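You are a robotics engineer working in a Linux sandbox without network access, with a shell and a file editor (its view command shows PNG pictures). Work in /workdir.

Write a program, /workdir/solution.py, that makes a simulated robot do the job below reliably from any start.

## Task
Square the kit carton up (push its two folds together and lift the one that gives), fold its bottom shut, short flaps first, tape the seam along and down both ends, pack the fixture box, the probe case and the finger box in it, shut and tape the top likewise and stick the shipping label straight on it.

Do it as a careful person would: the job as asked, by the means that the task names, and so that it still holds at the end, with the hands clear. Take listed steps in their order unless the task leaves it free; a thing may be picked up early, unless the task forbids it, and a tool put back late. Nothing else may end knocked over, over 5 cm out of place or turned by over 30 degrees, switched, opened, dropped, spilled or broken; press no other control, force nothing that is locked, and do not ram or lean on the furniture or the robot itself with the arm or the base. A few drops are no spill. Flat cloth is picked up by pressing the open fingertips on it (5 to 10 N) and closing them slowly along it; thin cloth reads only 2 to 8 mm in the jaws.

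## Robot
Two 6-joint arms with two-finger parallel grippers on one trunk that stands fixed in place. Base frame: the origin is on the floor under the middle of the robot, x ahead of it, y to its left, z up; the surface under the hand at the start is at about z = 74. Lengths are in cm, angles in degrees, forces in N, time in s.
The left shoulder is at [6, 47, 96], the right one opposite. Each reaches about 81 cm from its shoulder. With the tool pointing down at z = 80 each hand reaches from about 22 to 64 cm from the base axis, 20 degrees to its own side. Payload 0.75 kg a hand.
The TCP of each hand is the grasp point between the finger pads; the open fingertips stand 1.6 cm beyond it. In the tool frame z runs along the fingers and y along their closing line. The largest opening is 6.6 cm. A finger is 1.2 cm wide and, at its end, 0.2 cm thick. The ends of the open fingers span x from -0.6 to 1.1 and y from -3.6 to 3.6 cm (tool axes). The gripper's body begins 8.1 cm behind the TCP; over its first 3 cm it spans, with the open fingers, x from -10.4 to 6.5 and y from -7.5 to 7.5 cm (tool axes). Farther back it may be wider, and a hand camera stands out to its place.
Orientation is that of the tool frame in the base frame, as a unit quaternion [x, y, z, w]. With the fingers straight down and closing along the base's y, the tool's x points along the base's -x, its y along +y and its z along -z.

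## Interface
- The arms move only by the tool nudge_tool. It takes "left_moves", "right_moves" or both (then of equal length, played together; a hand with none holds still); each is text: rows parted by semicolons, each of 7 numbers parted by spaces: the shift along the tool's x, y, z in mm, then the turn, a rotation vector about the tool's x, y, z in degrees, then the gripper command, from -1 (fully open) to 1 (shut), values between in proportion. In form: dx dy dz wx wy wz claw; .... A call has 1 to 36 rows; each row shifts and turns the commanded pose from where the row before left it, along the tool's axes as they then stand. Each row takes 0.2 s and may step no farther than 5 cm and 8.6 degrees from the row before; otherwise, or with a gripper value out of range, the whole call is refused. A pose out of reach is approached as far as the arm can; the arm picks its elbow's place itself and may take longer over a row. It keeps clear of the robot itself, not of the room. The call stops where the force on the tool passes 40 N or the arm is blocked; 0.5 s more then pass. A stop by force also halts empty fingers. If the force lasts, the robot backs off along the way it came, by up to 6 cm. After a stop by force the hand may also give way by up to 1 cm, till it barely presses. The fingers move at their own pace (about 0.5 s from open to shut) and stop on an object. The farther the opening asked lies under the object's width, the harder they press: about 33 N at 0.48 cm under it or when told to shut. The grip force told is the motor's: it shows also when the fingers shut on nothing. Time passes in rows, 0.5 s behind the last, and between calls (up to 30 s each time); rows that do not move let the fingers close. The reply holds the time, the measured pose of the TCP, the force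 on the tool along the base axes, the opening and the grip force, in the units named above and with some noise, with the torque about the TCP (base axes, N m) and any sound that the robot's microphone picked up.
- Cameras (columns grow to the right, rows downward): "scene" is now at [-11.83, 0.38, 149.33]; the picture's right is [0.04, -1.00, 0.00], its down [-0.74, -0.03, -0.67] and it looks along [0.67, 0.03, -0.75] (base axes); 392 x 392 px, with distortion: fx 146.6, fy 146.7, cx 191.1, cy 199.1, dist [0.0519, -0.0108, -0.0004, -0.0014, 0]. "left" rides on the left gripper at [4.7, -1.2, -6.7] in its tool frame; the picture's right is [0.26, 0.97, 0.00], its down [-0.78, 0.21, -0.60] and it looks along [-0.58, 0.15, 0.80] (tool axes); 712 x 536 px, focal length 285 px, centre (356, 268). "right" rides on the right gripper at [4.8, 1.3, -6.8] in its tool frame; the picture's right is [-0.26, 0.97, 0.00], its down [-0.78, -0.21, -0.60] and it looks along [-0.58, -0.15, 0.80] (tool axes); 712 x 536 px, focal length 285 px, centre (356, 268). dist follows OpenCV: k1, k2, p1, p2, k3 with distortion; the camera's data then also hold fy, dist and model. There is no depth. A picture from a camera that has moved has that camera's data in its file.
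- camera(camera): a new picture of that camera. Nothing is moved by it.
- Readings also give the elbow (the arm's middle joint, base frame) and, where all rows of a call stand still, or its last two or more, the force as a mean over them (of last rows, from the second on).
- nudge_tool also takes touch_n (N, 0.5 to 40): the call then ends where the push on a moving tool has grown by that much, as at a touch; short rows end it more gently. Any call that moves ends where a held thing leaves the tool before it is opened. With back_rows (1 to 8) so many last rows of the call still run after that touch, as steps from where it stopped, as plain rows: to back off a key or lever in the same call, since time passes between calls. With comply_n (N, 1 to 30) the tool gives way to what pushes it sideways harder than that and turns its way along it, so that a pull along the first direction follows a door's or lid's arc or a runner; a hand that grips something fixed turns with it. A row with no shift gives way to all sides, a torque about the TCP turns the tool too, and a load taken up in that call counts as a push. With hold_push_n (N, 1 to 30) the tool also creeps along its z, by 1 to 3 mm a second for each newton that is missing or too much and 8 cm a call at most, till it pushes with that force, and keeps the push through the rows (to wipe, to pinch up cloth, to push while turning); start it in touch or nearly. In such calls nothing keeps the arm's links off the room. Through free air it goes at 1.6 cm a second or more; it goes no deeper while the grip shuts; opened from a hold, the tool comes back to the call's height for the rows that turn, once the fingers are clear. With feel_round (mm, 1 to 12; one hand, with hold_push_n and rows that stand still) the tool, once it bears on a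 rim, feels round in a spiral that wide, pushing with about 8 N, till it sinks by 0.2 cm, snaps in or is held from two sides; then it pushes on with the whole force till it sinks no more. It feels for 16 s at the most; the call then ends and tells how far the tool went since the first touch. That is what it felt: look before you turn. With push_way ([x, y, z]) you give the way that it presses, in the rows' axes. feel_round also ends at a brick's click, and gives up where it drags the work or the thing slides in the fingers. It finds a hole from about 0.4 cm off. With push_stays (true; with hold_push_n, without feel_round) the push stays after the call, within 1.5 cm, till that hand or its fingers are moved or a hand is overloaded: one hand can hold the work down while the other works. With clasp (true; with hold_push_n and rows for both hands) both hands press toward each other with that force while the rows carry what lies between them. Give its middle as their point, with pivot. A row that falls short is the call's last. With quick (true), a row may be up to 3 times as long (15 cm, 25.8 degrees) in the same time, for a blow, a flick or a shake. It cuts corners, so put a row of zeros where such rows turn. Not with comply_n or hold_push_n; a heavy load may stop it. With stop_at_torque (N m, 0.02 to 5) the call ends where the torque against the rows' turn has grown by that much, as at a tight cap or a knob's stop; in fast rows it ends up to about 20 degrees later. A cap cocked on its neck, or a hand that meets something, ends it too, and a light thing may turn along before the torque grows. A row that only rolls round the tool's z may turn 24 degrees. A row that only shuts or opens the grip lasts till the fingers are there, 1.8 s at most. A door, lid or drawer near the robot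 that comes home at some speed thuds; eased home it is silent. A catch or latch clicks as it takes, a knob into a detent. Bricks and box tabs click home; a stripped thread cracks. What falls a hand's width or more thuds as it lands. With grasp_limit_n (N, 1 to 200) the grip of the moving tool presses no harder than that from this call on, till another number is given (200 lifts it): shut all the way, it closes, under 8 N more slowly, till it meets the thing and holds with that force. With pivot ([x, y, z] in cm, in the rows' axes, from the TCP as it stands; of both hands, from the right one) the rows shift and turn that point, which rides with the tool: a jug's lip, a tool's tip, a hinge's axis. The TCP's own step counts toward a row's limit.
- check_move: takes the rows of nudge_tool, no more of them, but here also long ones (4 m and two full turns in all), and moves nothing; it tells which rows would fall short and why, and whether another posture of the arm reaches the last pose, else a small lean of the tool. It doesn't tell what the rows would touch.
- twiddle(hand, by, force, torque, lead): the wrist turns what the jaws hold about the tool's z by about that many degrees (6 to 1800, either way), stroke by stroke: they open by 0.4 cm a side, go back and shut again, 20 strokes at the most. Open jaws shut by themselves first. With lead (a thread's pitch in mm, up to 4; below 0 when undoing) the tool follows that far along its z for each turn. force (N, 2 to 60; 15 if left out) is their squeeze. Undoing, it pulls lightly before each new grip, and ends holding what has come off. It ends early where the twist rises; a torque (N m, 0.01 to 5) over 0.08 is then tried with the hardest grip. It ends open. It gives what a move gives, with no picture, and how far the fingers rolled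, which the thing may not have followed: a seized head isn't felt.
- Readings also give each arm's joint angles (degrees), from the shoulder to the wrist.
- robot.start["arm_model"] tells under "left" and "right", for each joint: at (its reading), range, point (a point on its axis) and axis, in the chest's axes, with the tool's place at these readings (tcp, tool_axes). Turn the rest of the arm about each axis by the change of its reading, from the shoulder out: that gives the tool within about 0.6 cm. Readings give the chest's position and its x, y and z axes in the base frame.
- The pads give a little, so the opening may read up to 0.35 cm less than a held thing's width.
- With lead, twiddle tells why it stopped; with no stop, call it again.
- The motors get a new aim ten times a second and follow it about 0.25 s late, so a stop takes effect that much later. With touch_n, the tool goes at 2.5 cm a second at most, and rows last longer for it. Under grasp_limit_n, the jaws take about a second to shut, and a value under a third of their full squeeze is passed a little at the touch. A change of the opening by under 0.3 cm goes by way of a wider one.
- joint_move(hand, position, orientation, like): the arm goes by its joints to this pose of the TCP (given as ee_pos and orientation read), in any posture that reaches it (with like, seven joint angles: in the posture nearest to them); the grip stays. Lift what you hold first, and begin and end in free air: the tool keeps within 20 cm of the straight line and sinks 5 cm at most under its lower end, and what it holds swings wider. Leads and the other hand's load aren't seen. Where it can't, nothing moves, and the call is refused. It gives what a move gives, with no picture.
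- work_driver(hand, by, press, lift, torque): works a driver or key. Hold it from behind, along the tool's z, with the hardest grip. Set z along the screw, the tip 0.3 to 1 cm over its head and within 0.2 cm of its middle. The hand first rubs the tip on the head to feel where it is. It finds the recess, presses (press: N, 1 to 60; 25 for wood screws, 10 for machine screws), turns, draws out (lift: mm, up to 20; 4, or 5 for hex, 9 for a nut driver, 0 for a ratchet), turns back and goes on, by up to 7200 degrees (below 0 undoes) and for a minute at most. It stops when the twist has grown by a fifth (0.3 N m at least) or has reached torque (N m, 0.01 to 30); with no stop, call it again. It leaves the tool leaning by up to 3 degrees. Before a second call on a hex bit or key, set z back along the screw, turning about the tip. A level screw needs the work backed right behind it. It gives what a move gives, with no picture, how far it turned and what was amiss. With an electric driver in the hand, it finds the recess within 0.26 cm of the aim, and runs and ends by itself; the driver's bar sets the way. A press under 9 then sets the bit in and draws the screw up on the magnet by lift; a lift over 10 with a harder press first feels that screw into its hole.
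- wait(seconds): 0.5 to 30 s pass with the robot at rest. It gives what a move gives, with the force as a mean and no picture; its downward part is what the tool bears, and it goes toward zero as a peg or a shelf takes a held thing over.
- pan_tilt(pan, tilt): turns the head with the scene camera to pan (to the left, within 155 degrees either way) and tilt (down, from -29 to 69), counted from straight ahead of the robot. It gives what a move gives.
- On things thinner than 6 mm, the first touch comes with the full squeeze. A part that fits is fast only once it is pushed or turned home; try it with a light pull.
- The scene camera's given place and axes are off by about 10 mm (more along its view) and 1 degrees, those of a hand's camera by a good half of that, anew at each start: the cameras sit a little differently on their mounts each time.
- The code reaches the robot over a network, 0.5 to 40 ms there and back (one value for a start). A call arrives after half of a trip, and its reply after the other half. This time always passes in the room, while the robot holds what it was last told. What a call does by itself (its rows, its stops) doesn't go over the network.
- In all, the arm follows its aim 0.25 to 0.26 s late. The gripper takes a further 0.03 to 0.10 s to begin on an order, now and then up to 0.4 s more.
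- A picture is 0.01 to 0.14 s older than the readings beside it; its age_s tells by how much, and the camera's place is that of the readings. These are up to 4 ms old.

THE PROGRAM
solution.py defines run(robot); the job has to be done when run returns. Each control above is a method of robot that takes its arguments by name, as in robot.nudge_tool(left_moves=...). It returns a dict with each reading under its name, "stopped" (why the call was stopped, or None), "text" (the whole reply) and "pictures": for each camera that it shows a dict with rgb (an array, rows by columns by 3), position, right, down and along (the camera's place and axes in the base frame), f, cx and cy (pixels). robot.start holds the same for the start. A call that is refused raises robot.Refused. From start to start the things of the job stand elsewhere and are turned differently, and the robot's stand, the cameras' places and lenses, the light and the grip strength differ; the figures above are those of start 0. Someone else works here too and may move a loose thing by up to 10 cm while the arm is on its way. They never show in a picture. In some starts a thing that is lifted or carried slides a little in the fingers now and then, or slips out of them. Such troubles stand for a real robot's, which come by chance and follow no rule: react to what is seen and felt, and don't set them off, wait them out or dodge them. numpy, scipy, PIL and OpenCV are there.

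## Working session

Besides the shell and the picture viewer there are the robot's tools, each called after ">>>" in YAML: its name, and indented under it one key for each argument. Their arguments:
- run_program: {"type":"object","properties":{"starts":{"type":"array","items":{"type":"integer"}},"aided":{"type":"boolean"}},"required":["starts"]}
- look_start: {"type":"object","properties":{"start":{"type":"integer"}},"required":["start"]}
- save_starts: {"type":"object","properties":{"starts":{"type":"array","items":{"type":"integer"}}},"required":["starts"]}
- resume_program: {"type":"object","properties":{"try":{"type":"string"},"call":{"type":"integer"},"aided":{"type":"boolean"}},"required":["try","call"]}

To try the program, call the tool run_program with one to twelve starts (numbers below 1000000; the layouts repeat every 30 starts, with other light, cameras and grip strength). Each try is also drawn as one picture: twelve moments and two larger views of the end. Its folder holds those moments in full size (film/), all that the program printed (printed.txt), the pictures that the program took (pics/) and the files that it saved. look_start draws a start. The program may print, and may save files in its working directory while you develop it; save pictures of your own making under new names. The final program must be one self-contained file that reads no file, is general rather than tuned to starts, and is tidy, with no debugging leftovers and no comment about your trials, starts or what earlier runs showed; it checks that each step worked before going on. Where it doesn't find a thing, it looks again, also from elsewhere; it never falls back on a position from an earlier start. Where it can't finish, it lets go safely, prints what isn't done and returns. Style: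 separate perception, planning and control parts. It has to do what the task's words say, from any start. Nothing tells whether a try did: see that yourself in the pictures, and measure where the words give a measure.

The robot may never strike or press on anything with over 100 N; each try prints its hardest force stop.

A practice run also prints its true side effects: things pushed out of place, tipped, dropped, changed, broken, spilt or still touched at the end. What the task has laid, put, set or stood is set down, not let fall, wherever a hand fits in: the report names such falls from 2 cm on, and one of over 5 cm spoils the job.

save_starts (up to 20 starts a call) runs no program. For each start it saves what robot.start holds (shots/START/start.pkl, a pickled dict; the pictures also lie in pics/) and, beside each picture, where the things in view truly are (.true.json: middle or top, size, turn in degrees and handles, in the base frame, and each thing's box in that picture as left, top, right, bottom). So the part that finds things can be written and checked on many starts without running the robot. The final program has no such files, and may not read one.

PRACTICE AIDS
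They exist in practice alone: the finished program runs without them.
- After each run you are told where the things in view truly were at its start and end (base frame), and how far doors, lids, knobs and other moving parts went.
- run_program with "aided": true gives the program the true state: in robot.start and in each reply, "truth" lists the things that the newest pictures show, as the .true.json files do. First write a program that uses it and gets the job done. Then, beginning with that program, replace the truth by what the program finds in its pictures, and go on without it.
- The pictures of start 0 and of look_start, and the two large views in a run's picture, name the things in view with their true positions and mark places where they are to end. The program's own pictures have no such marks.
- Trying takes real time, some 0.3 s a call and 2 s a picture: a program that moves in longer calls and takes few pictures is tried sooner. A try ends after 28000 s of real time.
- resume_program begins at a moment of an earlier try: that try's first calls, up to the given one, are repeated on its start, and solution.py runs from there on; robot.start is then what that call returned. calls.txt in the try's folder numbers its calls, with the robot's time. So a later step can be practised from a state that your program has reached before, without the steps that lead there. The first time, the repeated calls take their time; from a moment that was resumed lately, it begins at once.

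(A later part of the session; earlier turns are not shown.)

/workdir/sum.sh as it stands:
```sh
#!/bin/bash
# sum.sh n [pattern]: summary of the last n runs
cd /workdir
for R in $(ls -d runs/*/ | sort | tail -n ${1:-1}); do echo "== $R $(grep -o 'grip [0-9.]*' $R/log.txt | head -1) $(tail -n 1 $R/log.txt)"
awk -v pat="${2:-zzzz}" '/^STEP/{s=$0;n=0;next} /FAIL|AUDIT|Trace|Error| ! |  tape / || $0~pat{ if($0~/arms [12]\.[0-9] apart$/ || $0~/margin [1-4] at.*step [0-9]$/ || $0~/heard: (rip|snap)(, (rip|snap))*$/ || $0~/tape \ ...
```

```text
truly, at the end (base frame, cm): kit carton middle [49.3, -4.1, 79.2], turned -77.0 degrees; shipping label middle [37.2, -7.7, 84.5], turned -167.0 degrees; kit carton right top flap middle [42.5, -14.0, 83.9], turned to 90.5 degrees (shut 90.0, open 0.0); kit carton right wall middle [43.6, -18.2, 79.2], turned to 87.7 degrees (shut 90.0, open 0.0); kit carton back top flap middle [36.7, -7.6, 84.3], turned to 90.0 degrees (shut 90.0, open 0.0); kit carton back wall middle [32.5, -8.5, 79.2], turned to 92.3 degrees (shut 90.0, open 0.0); kit carton front top flap middle [45.1, -5.0, 84.3], turned to 90.3 degrees (shut 90.0, open 0.0); kit carton left wall middle [38.2, 5.6, 79.2], turned to 87.7 degrees (shut 90.0, open 0.0); red tape gun middle [49.0, -43.1, 76.9], turned 33.0 degrees; kit carton left top flap middle [39.3, 1.4, 83.8], turned to 91.0 degrees (shut 90.0, open 0.0); label feeder middle [66.0, 24.5, 77.7], turned -113.0 degrees
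truly, parts that move: kit carton back bottom flap turns from 90 (shut) to 0 (open) degrees: 0 at the start, -4.7 to 90.3 on the way, 90 at the end; kit carton front bottom flap turns from 90 (shut) to 0 (open) degrees: 0 at the start, -1.4 to 90.4 on the way, 90.1 at the end; kit carton left bottom flap turns from 90 (shut) to 0 (open) degrees: 0 at the start, 0 to 172 on the way, 89.7 at the end; kit carton back wall turns from 90 (shut) to 0 (open) degrees: 178 at the start, 87.7 to 178 on the way, 92.3 at the end; kit carton left wall turns from 90 (shut) to 0 (open) degrees: 2 at the start, 2 to 92.3 on the way, 87.7 at the end; kit carton left top flap turns from 90 (shut) to 0 (open) degrees: 0 at the start, 0 to 172 on the way, 91 at the end; kit carton back top flap turns from 90 (shut) to 0 (open) degrees: 0 at the start, -38.2 to 90.3 on the way, 90 at the end; kit carton front top flap turns from 90 (shut) to 0 (open) degrees: 0 at the start, -34.1 to 90.3 on the way, 90.3 at the end
The carton is packed, taped and labelled.

start 18: the program ran to its end; ended at 1196 s after 665 calls; force stops 0; side effects: none; picture: runs/087_start18/film.png
truly, at the start (base frame, cm): kit carton middle [43.0, 3.5, 74.2], turned -90.0 degrees; fixture box middle [31.2, 27.0, 76.2], turned -106.0 degrees; kit carton inside top [38.5, 3.5, 82.8], turned -90.0 degrees; probe case middle [45.1, 29.7, 75.4], turned 15.0 degrees; finger box middle [39.3, -31.5, 75.7], turned -58.0 degrees; shipping label middle [60.7, 26.6, 81.5], turned -109.0 degrees; kit carton back bottom flap middle [33.6, -13.5, 75.2], turned to 0.0 degrees (shut 90.0, open 0.0); kit carton back wall middle [43.0, -13.5, 75.2], turned to 178.0 degrees (shut 90.0, open 0.0); kit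 carton front bottom flap middle [33.6, 3.5, 74.2], turned to 0.0 degrees (shut 90.0, open 0.0); kit carton left bottom flap middle [34.0, 7.0, 74.9], turned to 0.0 degrees (shut 90.0, open 0.0); kit carton back top flap middle [52.4, -13.5, 75.2], turned to 0.0 degrees (shut 90.0, open 0.0); kit carton left wall middle [43.0, 7.0, 74.9], turned to 2.0 degrees (shut 90.0, open 0.0); kit carton front top flap middle [52.4, 3.5, 74.2], turned to 0.0 degrees (shut 90.0, open 0.0); kit carton left top flap middle [52.0, 7.0, 74.9], turned to 0.0 degrees (shut 90.0, open 0.0); label feeder middle [63.2, 25.8, 77.7], turned -109.0 degrees; red tape gun middle [49.9, -43.8, 76.9], turned 2.0 degrees
truly, at the end (base frame, cm): kit carton middle [49.5, -3.9, 79.2], turned -77.0 degrees; shipping label middle [37.0, -7.4, 84.5], turned -168.0 degrees; kit carton right top flap middle [42.7, -13.9, 83.8], turned to 90.9 degrees (shut 90.0, open 0.0); kit carton right wall middle [43.8, -18.0, 79.2], turned to 87.7 degrees (shut 90.0, open 0.0); kit carton back top flap middle [36.9, -7.4, 84.3], turned to 90.0 degrees (shut 90.0, open 0.0); kit carton back wall middle [32.7, -8.4, 79.2], turned to 92.3 degrees (shut 90.0, open 0.0); kit carton left wall middle [38.4, 5.7, 79.2], turned to 87.7 degrees (shut 90.0, open 0.0); kit carton front top flap middle [45.3, -4.9, 84.3], turned to 90.3 degrees (shut 90.0, open 0.0); kit carton left top flap middle [39.5, 1.6, 83.8], turned to 91.3 degrees (shut 90.0, open 0.0); red tape gun middle [49.0, -44.3, 76.9], turned -7.0 degrees; label feeder middle [63.2, 25.8, 77.7], turned -109.0 degrees
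truly, parts that move: kit carton back bottom flap turns from 90 (shut) to 0 (open) degrees: 0 at the start, -4.7 to 90.3 on the way, 90 at the end; kit carton back wall turns from 90 (shut) to 0 (open) degrees: 178 at the start, 87.9 to 178 on the way, 92.3 at the end; kit carton front bottom flap turns from 90 (shut) to 0 (open) degrees: 0 at the start, -1.4 to 90.4 on the way, 90 at the end; kit carton left bottom flap turns from 90 (shut) to 0 (open) degrees: 0 at the start, 0 to 172 on the way, 89.8 at the end; kit carton back top flap turns from 90 (shut) to 0 (open) degrees: 0 at the start, -36.5 to 90.4 on the way, 90 at the end; kit carton left wall turns from 90 (shut) to 0 (open) degrees: 2 at the start, 2 to 92.1 on the way, 87.7 at the end; kit carton front top flap turns from 90 (shut) to 0 (open) degrees: 0 at the start, -33.6 to 90.3 on the way, 90.3 at the end; kit carton left top flap turns from 90 (shut) to 0 (open) degrees: 0 at the start, 0 to 172 on the way, 91.3 at the end
Trying to pack the probe case: the probe case isn't in the jaws.
The carton is packed, taped and labelled.

start 19: the program did not end by itself; ended at 708 s after 403 calls; force stops 0; side effects: finger box was let fall 4 cm into its place; picture: runs/087_start19/film.png
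truly, at the start (base frame, cm): kit carton middle [48.0, 3.5, 74.2], turned -90.0 degrees; fixture box middle [37.2, 40.1, 76.2], turned -134.0 degrees; kit carton inside top [43.5, 3.5, 82.8], turned -90.0 degrees; probe case middle [44.0, 26.4, 75.4], turned 88.0 degrees; finger box middle [41.8, -30.6, 75.7], turned -95.0 degrees; shipping label middle [59.1, 28.3, 81.5], turned -55.0 degrees; kit carton back bottom flap middle [38.6, -13.5, 75.2], turned to 0.0 degrees (shut 90.0, open 0.0); kit carton front bottom flap middle [38.6, 3.5, 74.2], turned to 0.0 degrees (shut 90.0, open 0.0); kit carton left bottom flap middle [39.0, 7.0, 74.9], turned to 0.0 degrees (shut 90.0, open 0.0); kit carton back wall middle [48.0, -13.5, 75.2], turned to 178.0 degrees (shut 90.0, open 0.0); kit carton left wall middle [48.0, 7.0, 74.9], turned to 2.0 degrees (shut 90.0, open 0.0); kit carton back top flap middle [57.4, -13.5, 75.2], turned to 0.0 degrees (shut 90.0, open 0.0); kit carton front top flap middle [57.4, 3.5, 74.2], turned to 0.0 degrees (shut 90.0, open 0.0); kit carton left top flap middle [57.0, 7.0, 74.9], turned to 0.0 degrees (shut 90.0, open 0.0); label feeder middle [61.3, 29.8, 77.7], turned -55.0 degrees
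truly, at the end (base frame, cm): kit carton middle [45.9, -2.9, 79.2], turned -95.0 degrees; fixture box middle [37.2, 40.1, 76.2], turned -134.0 degrees; kit carton inside top [37.3, -2.1, 74.8], turned -95.0 degrees; probe case middle [34.7, -1.8, 76.1], turned -94.0 degrees; finger box middle [41.2, -33.0, 75.7], turned -109.0 degrees; shipping label middle [59.1, 28.3, 81.5], turned -55.0 degrees; kit carton back top flap middle [27.4, -1.9, 88.5], turned to -15.7 degrees (shut 90.0, open 0.0); kit carton right top flap middle [36.2, -14.6, 88.2], turned to -0.4 degrees (shut 90.0, open 0.0); kit carton front top flap middle [46.9, -3.0, 88.5], turned to -13.6 degrees (shut 90.0, open 0.0); kit carton left top flap middle [38.3, 9.7, 88.2], turned to 0.1 degrees (shut 90.0, open 0.0); kit carton back wall middle [28.6, -2.0, 79.2], turned to 92.3 degrees (shut 90.0, open 0.0); kit carton right wall middle [36.2, -14.6, 79.2], turned to 87.7 degrees (shut 90.0, open 0.0); kit carton right bottom flap middle [36.4, -10.3, 74.6], turned to 89.9 degrees (shut 90.0, open 0.0); kit carton back bottom flap middle [32.9, -2.4, 74.2], turned to 90.1 degrees (shut 90.0, open 0.0); kit carton left wall middle [38.3, 9.7, 79.2], turned to 87.7 degrees (shut 90.0, open 0.0); kit carton front bottom flap middle [41.6, -2.5, 74.2], turned to 90.2 degrees (shut 90.0, open 0.0)
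truly, parts that move: kit carton back bottom flap turns from 90 (shut) to 0 (open) degrees: 0 at the start, -4.3 to 90.3 on the way, 90.1 at the end; kit carton front bottom flap turns from 90 (shut) to 0 (open) degrees: 0 at the start, -1.4 to 90.4 on the way, 90.2 at the end; kit carton left bottom flap turns from 90 (shut) to 0 (open) degrees: 0 at the start, 0 to 172 on the way, 89.9 at the end; kit carton back wall turns from 90 (shut) to 0 (open) degrees: 178 at the start, 87.9 to 178 on the way, 92.3 at the end; kit carton left wall turns from 90 (shut) to 0 (open) degrees: 2 at the start, 2 to 92.1 on the way, 87.7 at the end; kit carton back top flap turns from 90 (shut) to 0 (open) degrees: 0 at the start, -37.8 to 4.3 on the way, -15.7 at the end; kit carton front top flap turns from 90 (shut) to 0 (open) degrees: 0 at the start, -33.8 to 1.2 on the way, -13.6 at the end; kit carton left top flap turns from 90 (shut) to 0 (open) degrees: 0 at the start, 0 to 0.1 on the way, 0.1 at the end
Trying to pack the finger box: a move was stopped (stopped in row 1 (right hand): the held thing left the tool; the commanded pose is now the measured one).

start 20: the program ran to its end; ended at 1181 s after 663 calls; force stops 0; side effects: none; picture: runs/087_start20/film.png
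truly, at the start (base frame, cm): kit carton middle [43.0, 8.5, 74.2], turned -90.0 degrees; fixture box middle [33.3, 28.8, 76.2], turned 71.0 degrees; kit carton inside top [38.5, 8.5, 82.8], turned -90.0 degrees; probe case middle [37.0, 40.6, 75.4], turned -171.0 degrees; finger box middle [30.5, -30.0, 75.7], turned -81.0 degrees; shipping label middle [58.9, 31.6, 81.5], turned -56.0 degrees; kit carton back bottom flap middle [33.6, -8.5, 75.2], turned to 0.0 degrees (shut 90.0, open 0.0); kit carton back wall middle [43.0, -8.5, 75.2], turned to 178.0 degrees (shut 90.0, open 0.0); kit carton front bottom flap middle [33.6, 8.5, 74.2], turned to 0.0 degrees (shut 90.0, open 0.0); kit carton left bottom flap middle [34.0, 12.0, 74.9], turned to 0.0 degrees (shut 90.0, open 0.0); kit carton left wall middle [43.0, 12.0, 74.9], turned to 2.0 degrees (shut 90.0, open 0.0); kit carton back top flap middle [52.4, -8.5, 75.2], turned to 0.0 degrees (shut 90.0, open 0.0); kit carton front top flap middle [52.4, 8.5, 74.2], turned to 0.0 degrees (shut 90.0, open 0.0); kit carton left top flap middle [52.0, 12.0, 74.9], turned to 0.0 degrees (shut 90.0, open 0.0); label feeder middle [61.1, 33.1, 77.7], turned -56.0 degrees; red tape gun middle [51.0, -33.9, 76.9], turned 28.0 degrees
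truly, at the end (base frame, cm): kit carton middle [49.5, -4.0, 79.2], turned -78.0 degrees; shipping label middle [37.0, -7.5, 84.5], turned -168.0 degrees; kit carton right top flap middle [42.6, -13.9, 83.9], turned to 90.5 degrees (shut 90.0, open 0.0); kit carton right wall middle [43.7, -18.1, 79.2], turned to 87.7 degrees (shut 90.0, open 0.0); kit carton back top flap middle [36.9, -7.4, 84.3], turned to 90.0 degrees (shut 90.0, open 0.0); kit carton back wall middle [32.7, -8.3, 79.2], turned to 92.3 degrees (shut 90.0, open 0.0); red tape gun middle [50.2, -34.7, 76.9], turned 25.0 degrees; kit carton left wall middle [38.5, 5.7, 79.2], turned to 87.7 degrees (shut 90.0, open 0.0); kit carton front top flap middle [45.3, -4.9, 84.3], turned to 90.3 degrees (shut 90.0, open 0.0); kit carton left top flap middle [39.5, 1.5, 83.8], turned to 91.1 degrees (shut 90.0, open 0.0); label feeder middle [61.1, 33.1, 77.7], turned -56.0 degrees
truly, parts that move: kit carton back bottom flap turns from 90 (shut) to 0 (open) degrees: 0 at the start, -4.6 to 90.3 on the way, 90 at the end; kit carton back wall turns from 90 (shut) to 0 (open) degrees: 178 at the start, 87.9 to 178 on the way, 92.3 at the end; kit carton front bottom flap turns from 90 (shut) to 0 (open) degrees: 0 at the start, -1.4 to 90.4 on the way, 90 at the end; kit carton left bottom flap turns from 90 (shut) to 0 (open) degrees: 0 at the start, 0 to 172 on the way, 89.8 at the end; kit carton left wall turns from 90 (shut) to 0 (open) degrees: 2 at the start, 2 to 92.1 on the way, 87.7 at the end; kit carton back top flap turns from 90 (shut) to 0 (open) degrees: 0 at the start, -35.2 to 90.3 on the way, 90 at the end; kit carton front top flap turns from 90 (shut) to 0 (open) degrees: 0 at the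 start, -37 to 90.3 on the way, 90.3 at the end; kit carton left top flap turns from 90 (shut) to 0 (open) degrees: 0 at the start, 0 to 172 on the way, 91.1 at the end
The carton is packed, taped and labelled.

start 21: the program ran to its end; ended at 1115 s after 606 calls; force stops 0; side effects: none; picture: runs/087_start21/film.png
truly, at the start (base frame, cm): kit carton middle [48.0, 3.5, 74.2], turned -90.0 degrees; fixture box middle [38.2, 34.7, 76.2], turned -116.0 degrees; kit carton inside top [43.5, 3.5, 82.8], turned -90.0 degrees; probe case middle [50.5, 27.7, 75.4], turned -76.0 degrees; finger box middle [34.7, -32.5, 75.7], turned -86.0 degrees; shipping label middle [62.2, 29.4, 81.5], turned -59.0 degrees; kit carton left bottom flap middle [39.0, 7.0, 74.9], turned to 0.0 degrees (shut 90.0, open 0.0); kit carton left wall middle [48.0, 7.0, 74.9], turned to 2.0 degrees (shut 90.0, open 0.0); label feeder middle [64.4, 30.7, 77.7], turned -59.0 degrees; kit carton front bottom flap middle [38.6, 3.5, 74.2], turned to 0.0 degrees (shut 90.0, open 0.0); kit carton left top flap middle [57.0, 7.0, 74.9], turned to 0.0 degrees (shut 90.0, open 0.0); kit carton back bottom flap middle [38.6, -13.5, 75.2], turned to 0.0 degrees (shut 90.0, open 0.0); kit carton front top flap middle [57.4, 3.5, 74.2], turned to 0.0 degrees (shut 90.0, open 0.0); kit carton back wall middle [48.0, -13.5, 75.2], turned to 178.0 degrees (shut 90.0, open 0.0); kit carton back top flap middle [57.4, -13.5, 75.2], turned to 0.0 degrees (shut 90.0, open 0.0)
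truly, at the end (base frame, cm): kit carton middle [48.6, -4.2, 79.2], turned -77.0 degrees; shipping label middle [36.2, -7.5, 84.5], turned -168.0 degrees; kit carton right top flap middle [41.8, -14.1, 83.8], turned to 91.2 degrees (shut 90.0, open 0.0); kit carton right wall middle [42.9, -18.3, 79.2], turned to 87.7 degrees (shut 90.0, open 0.0); kit carton back top flap middle [36.0, -7.7, 84.3], turned to 90.0 degrees (shut 90.0, open 0.0); kit carton back wall middle [31.8, -8.6, 79.2], turned to 92.3 degrees (shut 90.0, open 0.0); red tape gun middle [46.3, -35.7, 76.9], turned 2.0 degrees; kit carton front top flap middle [44.4, -5.1, 84.3], turned to 90.3 degrees (shut 90.0, open 0.0); kit carton left wall middle [37.5, 5.5, 79.2], turned to 87.7 degrees (shut 90.0, open 0.0); kit carton left top flap middle [38.6, 1.3, 83.8], turned to 91.4 degrees (shut 90.0, open 0.0); label feeder middle [64.4, 30.7, 77.7], turned -59.0 degrees
truly, parts that move: kit carton left bottom flap turns from 90 (shut) to 0 (open) degrees: 0 at the start, 0 to 172 on the way, 89.8 at the end; kit carton left wall turns from 90 (shut) to 0 (open) degrees: 2 at the start, 2 to 92.1 on the way, 87.7 at the end; kit carton front bottom flap turns from 90 (shut) to 0 (open) degrees: 0 at the start, -1.4 to 90.4 on the way, 90 at the end; kit carton left top flap turns from 90 (shut) to 0 (open) degrees: 0 at the start, 0 to 172 on the way, 91.4 at the end; kit carton back bottom flap turns from 90 (shut) to 0 (open) degrees: 0 at the start, -4.8 to 90.3 on the way, 90 at the end; kit carton front top flap turns from 90 (shut) to 0 (open) degrees: 0 at the start, -36.9 to 90.3 on the way, 90.3 at the end; kit carton back wall turns from 90 (shut) to 0 (open) degrees: 178 at the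 start, 87.9 to 178 on the way, 92.3 at the end; kit carton back top flap turns from 90 (shut) to 0 (open) degrees: 0 at the start, -35.8 to 90.3 on the way, 90 at the end
The carton is packed, taped and labelled.

start 23: the program did not end by itself; ended at 775 s after 446 calls; force stops 0; side effects: none; picture: runs/087_start23/film.png
truly, at the start (base frame, cm): kit carton middle [48.0, 3.5, 74.2], turned -90.0 degrees; fixture box middle [36.5, 26.2, 76.2], turned 68.0 degrees; kit carton inside top [43.5, 3.5, 82.8], turned -90.0 degrees; probe case middle [51.8, 34.6, 75.4], turned 67.0 degrees; finger box middle [33.7, -37.2, 75.7], turned -86.0 degrees; shipping label middle [62.7, 26.2, 81.5], turned -83.0 degrees; kit carton back bottom flap middle [38.6, -13.5, 75.2], turned to 0.0 degrees (shut 90.0, open 0.0); kit carton back wall middle [48.0, -13.5, 75.2], turned to 178.0 degrees (shut 90.0, open 0.0); label feeder middle [65.2, 26.4, 77.7], turned -83.0 degrees; kit carton front bottom flap middle [38.6, 3.5, 74.2], turned to 0.0 degrees (shut 90.0, open 0.0); kit carton left bottom flap middle [39.0, 7.0, 74.9], turned to 0.0 degrees (shut 90.0, open 0.0); kit carton left wall middle [48.0, 7.0, 74.9], turned to 2.0 degrees (shut 90.0, open 0.0); kit carton left top flap middle [57.0, 7.0, 74.9], turned to 0.0 degrees (shut 90.0, open 0.0); kit carton back top flap middle [57.4, -13.5, 75.2], turned to 0.0 degrees (shut 90.0, open 0.0); kit carton front top flap middle [57.4, 3.5, 74.2], turned to 0.0 degrees (shut 90.0, open 0.0); red tape gun middle [58.9, -32.2, 76.9], turned 12.0 degrees
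truly, at the end (base frame, cm): kit carton middle [45.6, -2.7, 79.2], turned -95.0 degrees; fixture box middle [39.0, -2.5, 80.2], turned -5.0 degrees; probe case middle [33.7, -2.2, 76.1], turned -96.0 degrees; finger box middle [40.0, -3.0, 76.3], turned 83.0 degrees; shipping label middle [62.7, 26.2, 81.5], turned -83.0 degrees; kit carton back top flap middle [27.0, -1.8, 88.4], turned to -16.4 degrees (shut 90.0, open 0.0); kit carton left top flap middle [37.9, 9.9, 88.2], turned to -0.0 degrees (shut 90.0, open 0.0); kit carton right top flap middle [35.9, -14.4, 88.2], turned to -0.0 degrees (shut 90.0, open 0.0); kit carton front top flap middle [46.7, -2.8, 88.5], turned to -14.4 degrees (shut 90.0, open 0.0); kit carton back wall middle [28.2, -1.9, 79.2], turned to 92.3 degrees (shut 90.0, open 0.0); kit carton left wall middle [37.9, 9.9, 79.2], turned to 87.7 degrees (shut 90.0, open 0.0); kit carton right wall middle [35.9, -14.4, 79.2], turned to 87.7 degrees (shut 90.0, open 0.0); kit carton left bottom flap middle [37.7, 5.5, 74.6], turned to 89.9 degrees (shut 90.0, open 0.0); kit carton back bottom flap middle [32.5, -2.3, 74.2], turned to 90.1 degrees (shut 90.0, open 0.0); kit carton front bottom flap middle [41.3, -2.3, 74.2], turned to 90.2 degrees (shut 90.0, open 0.0); kit carton right bottom flap middle [36.1, -10.1, 74.6], turned to 89.9 degrees (shut 90.0, open 0.0)
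truly, parts that move: kit carton back bottom flap turns from 90 (shut) to 0 (open) degrees: 0 at the start, -4.7 to 90.3 on the way, 90.1 at the end; kit carton back wall turns from 90 (shut) to 0 (open) degrees: 178 at the start, 87.9 to 178 on the way, 92.3 at the end; kit carton front bottom flap turns from 90 (shut) to 0 (open) degrees: 0 at the start, -1.4 to 90.4 on the way, 90.2 at the end; kit carton left bottom flap turns from 90 (shut) to 0 (open) degrees: 0 at the start, 0 to 172 on the way, 89.9 at the end; kit carton left wall turns from 90 (shut) to 0 (open) degrees: 2 at the start, 2 to 92.1 on the way, 87.7 at the end; kit carton left top flap turns from 90 (shut) to 0 (open) degrees: 0 at the start, 0 to 0 on the way, -0 at the end; kit carton back top flap turns from 90 (shut) to 0 (open) degrees: 0 at the start, -38.8 to 5.2 on the way, -16.4 at the end; kit carton front top flap turns from 90 (shut) to 0 (open) degrees: 0 at the start, -35 to 0.7 on the way, -14.4 at the end
```

```bash
cd /workdir; sed -i 's/if(\$0~\/arms \[12\]/if($0~\/body z 7[45]\\.[0-9]$\/ || $0~\/left margin (9|1[0-9]) at\/ || $0~\/right margin [1-4] at . (49|50)\/ || $0~\/arms [12]/' sum.sh; ./sum.sh 12
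```

```text
== runs/087_start13/ grip 32.2 calls 800 t 1418.3 cpu 99
STEP 4 shut and tape the bottom call 128 t=247
   AUDIT #184 right margin -4 at [  9.  51.  11.  44. 107. -19.] step 5
   AUDIT #185 right margin -4 at [  9.  51.  11.  44. 108. -18.] step 6
STEP 12 shut and tape the top call 495 t=856
  tape [1.   1.   0.62]
FAIL the tape isn't seen all along the seam and on both ends
STEP 12 shut and tape the top call 602 t=1074
  tape [1.   1.   0.62]
solution.py:1833: RuntimeWarning: invalid value encountered in arccos
  log('  #%d see'%SPY[0].n,th.name,'hand' if v.camera.arm else 'scene','%.2f'%r[1],r[0][:3,3].round(1),'%.0f t%.0f'%(heading_of(r[0][:3,0]),np.degrees
The carton is packed, taped and labelled.
== runs/087_start15/ grip 20.2 calls 655 t 1156.8 cpu 80
The carton is packed, taped and labelled.
== runs/087_start16/  calls 316 t 551.1 cpu 30
STEP 2 stand it bottom up call 79 t=157
FAIL the carton hasn't turned
STEP 2 stand it bottom up call 112 t=212
FAIL the carton hasn't turned
STEP 2 stand it bottom up call 148 t=270
FAIL the carton hasn't turned
STEP 2 stand it bottom up call 184 t=328
FAIL the carton hasn't turned
STEP 2 stand it bottom up call 221 t=388
FAIL the carton hasn't turned
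STEP 2 stand it bottom up call 256 t=445
FAIL the carton hasn't turned
STEP 2 stand it bottom up call 296 t=508
FAIL the carton hasn't turned
== runs/087_start17/ grip 32.0 calls 635 t 1121.3 cpu 80
The carton is packed, taped and labelled.
== runs/087_start18/ grip 30.1 calls 665 t 1195.6 cpu 112
STEP 8 pack the probe case call 295 t=574
FAIL the probe case isn't in the jaws
The carton is packed, taped and labelled.
== runs/087_start19/ grip 25.7   #392 see tape gun scene 0.24 [ 48.6 -37.   76.9] 49 t180 | ([50.8, -44.6, 76.9], -9.0, 0)
STEP 9 pack the finger box call 342 t=626
   #371 ! stopped in row 1 (right hand): the held thing left the tool; the commanded pose is now the measured one
FAIL a move was stopped (stopped in row 1 (right hand): the held thing left the tool; the commanded pose is now the measured one)
== runs/087_start2/ grip 24.6 calls 633 t 1131.6 cpu 78
The carton is packed, taped and labelled.
== runs/087_start20/ grip 26.7 calls 663 t 1181.0 cpu 81
The carton is packed, taped and labelled.
== runs/087_start21/ grip 25.4 calls 606 t 1114.8 cpu 79
The carton is packed, taped and labelled.
== runs/087_start23/ grip 31.6   #438 fit 2 1.00 (36.9 -2.2) -4.5 t3 sh87 [88 86 92 92] [-15 -17 0 0] | bb=90 bt=-16 fb=90 ft=-14 lb=90 lw=88 rb=90 [36.9 -2.3 79.2]
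== runs/087_start6/ grip 24.6 calls 597 t 1154.5 cpu 93
STEP 4 shut and tape the bottom call 112 t=228
   AUDIT #134 right margin -2 at [ -1.  39.  41.  -0.  99. 174.] step 4
   AUDIT #135 right margin -2 at [ -1.  39.  41.  -0.  99. 174.] step 0
   AUDIT #142 right margin -2 at [ -1.  39.  41.  -0.  99. 174.] step 4
The carton is packed, taped and labelled.
== runs/087_start9/ grip 25.5 calls 610 t 1141.7 cpu 76
The carton is packed, taped and labelled.
```

```bash
cd /workdir; for s in 19 23; do tail -n 4 runs/087_start$s/log.txt | cut -c1-170; tail -n 3 runs/087_start$s/calls.txt; ls -l --time-style=full-iso runs/087_start$s/log.txt | cut -c30-; done; ls -l --time-style=full-iso runs/087_*/log.txt | awk '{print $7,$9}' | cut -c1-8,19-; free -m; cat /sys/fs/cgroup/memory.max /sys/fs/cgroup/memory.peak /sys/fs/cgroup/memory.events 2>/dev/null; head -12 runs/087_start16/log.txt | cut -c1-190 | tail -n 9
```

```text
  #384 fit 2 0.95 (36.9 -2.3) -5.1 t3 sh88 [89 89 92 92] [-14 -17 0 -1] | bb=90 bt=-16 ft=-14 lb=90 lw=88 rb=90 [37.2 -2.4 79.2]
STEP 9 pack the finger box call 384 t=680
  #392 see tape gun scene 0.30 [ 48.8 -44.1  76.9] -8 t0 | ([50.8, -44.6, 76.9], -9.0, 0)
  #392 see tape gun scene 0.24 [ 48.6 -37.   76.9] 49 t180 | ([50.8, -44.6, 76.9], -9.0, 0)
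401 706.7 s nudge_tool
402 707.6 s nudge_tool
403 707.6 s camera
 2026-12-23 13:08:11.985734790 +0000 runs/087_start19/log.txt
  #417 see fixture box hand 0.43 [36.3 26.1 76.2] 68 t0 | ([36.5, 26.2, 76.2], 68.0, 0)
  #417 see fixture box hand 0.42 [37.1 28.1 76.2] 68 t0 | ([36.5, 26.2, 76.2], 68.0, 0)
  #428 fit 1 0.77 scene [-0.9 -0.3]
  #438 fit 2 1.00 (36.9 -2.2) -4.5 t3 sh87 [88 86 92 92] [-15 -17 0 0] | bb=90 bt=-16 fb=90 ft=-14 lb=90 lw=88 rb=90 [36.9 -2.3 79.2]
444 773.9 s nudge_tool
445 774.6 s nudge_tool
446 774.6 s camera
 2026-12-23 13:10:56.105740788 +0000 runs/087_start23/log.txt
13:39:39 runs/087_start13/log.txt
13:29:08 runs/087_start15/log.txt
12:55:03 runs/087_start16/log.txt
13:28:31 runs/087_start17/log.txt
13:32:19 runs/087_start18/log.txt
13:08:11 runs/087_start19/log.txt
13:30:21 runs/087_start2/log.txt
13:30:27 runs/087_start20/log.txt
13:28:08 runs/087_start21/log.txt
13:10:56 runs/087_start23/log.txt
13:31:04 runs/087_start6/log.txt
13:29:36 runs/087_start9/log.txt
               total        used        free      shared  buff/cache   available
Mem:            3984         302        3743          13         123        3681
Swap:              0           0           0
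  #46 fit 1 0.95 scene [0.1  0.02]
   AUDIT #56 left body z 74.7
   AUDIT #59 left body z 74.7
  #79 fit 2 0.97 (45.0 -6.7) 1.8 t0 sh78 [1 0 1 6] [ 0 0 -1 -4] | bb=-6 lw=77 rb=32 [45.6 -6.7 82.6]
STEP 2 stand it bottom up call 79 t=157
  #87 fit 1 0.99 scene [-0.02  0.06]
  #100 fit 2 0.96 (47.2 -4.4) 12.0 t0 sh76 [ 4 -4 2 8] [ 0 0 0 -6] | bb=-7 fb=1 lw=76 rb=32 [47.8 -4.4 82.6]
FAIL the carton hasn't turned
     #100 l p[ 35.2 8.7 114.3] e[ 0.1 -0. -0.1] 0d F[-2 2 -1] w6.6 r p[ 33.4 -19.3 114.2] e[ 0. -0. -0.1] 0d F[-4 -5 -5] w6.6 | bb=-7 fb=1 lw=76 rb=32 [47.8 -4.4 82.6]
```

```bash
cd /workdir; ls; wc -l src/*.py; free -m
```

```text
__pycache__
dry.py
e.py
last.sh
lib.py
mk.sh
pics
py.sh
res.sh
runs
see.sh
sheet.py
shots
solution.py
src
start0
sum.sh
t.py
t1.py
tile.py
v
   110 src/base0.py
   132 src/base1.py
   169 src/dev.py
   128 src/dev_old.py
    25 src/e1.py
    19 src/e10.py
     9 src/e11.py
    20 src/e12.py
    22 src/e13.py
    46 src/e14.py
    25 src/e15.py
    25 src/e16.py
    21 src/e17.py
    26 src/e18.py
    19 src/e19.py
    11 src/e2.py
    12 src/e20.py
    23 src/e21.py
    18 src/e22.py
    27 src/e23.py
     9 src/e24.py
    15 src/e25.py
    18 src/e26.py
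    15 src/e27.py
    16 src/e28.py
    17 src/e29.py
    22 src/e3.py
    24 src/e30.py
    25 src/e4.py
    14 src/e5.py
    18 src/e6.py
    17 src/e7.py
    14 src/e8.py
    19 src/e9.py
    11 src/p0_head.py
    94 src/p1_geometry.py
   159 src/p2_things.py
   300 src/p3_control.py
   195 src/p4a_camera.py
   132 src/p4b_find.py
   184 src/p5_carton.py
   147 src/p6_tape.py
   159 src/p7_pack.py
   358 src/p8_job.py
    43 src/vis0.py
  2912 total
               total        used        free      shared  buff/cache   available
Mem:            3984         304        3743          13         120        3680
Swap:              0           0           0
```

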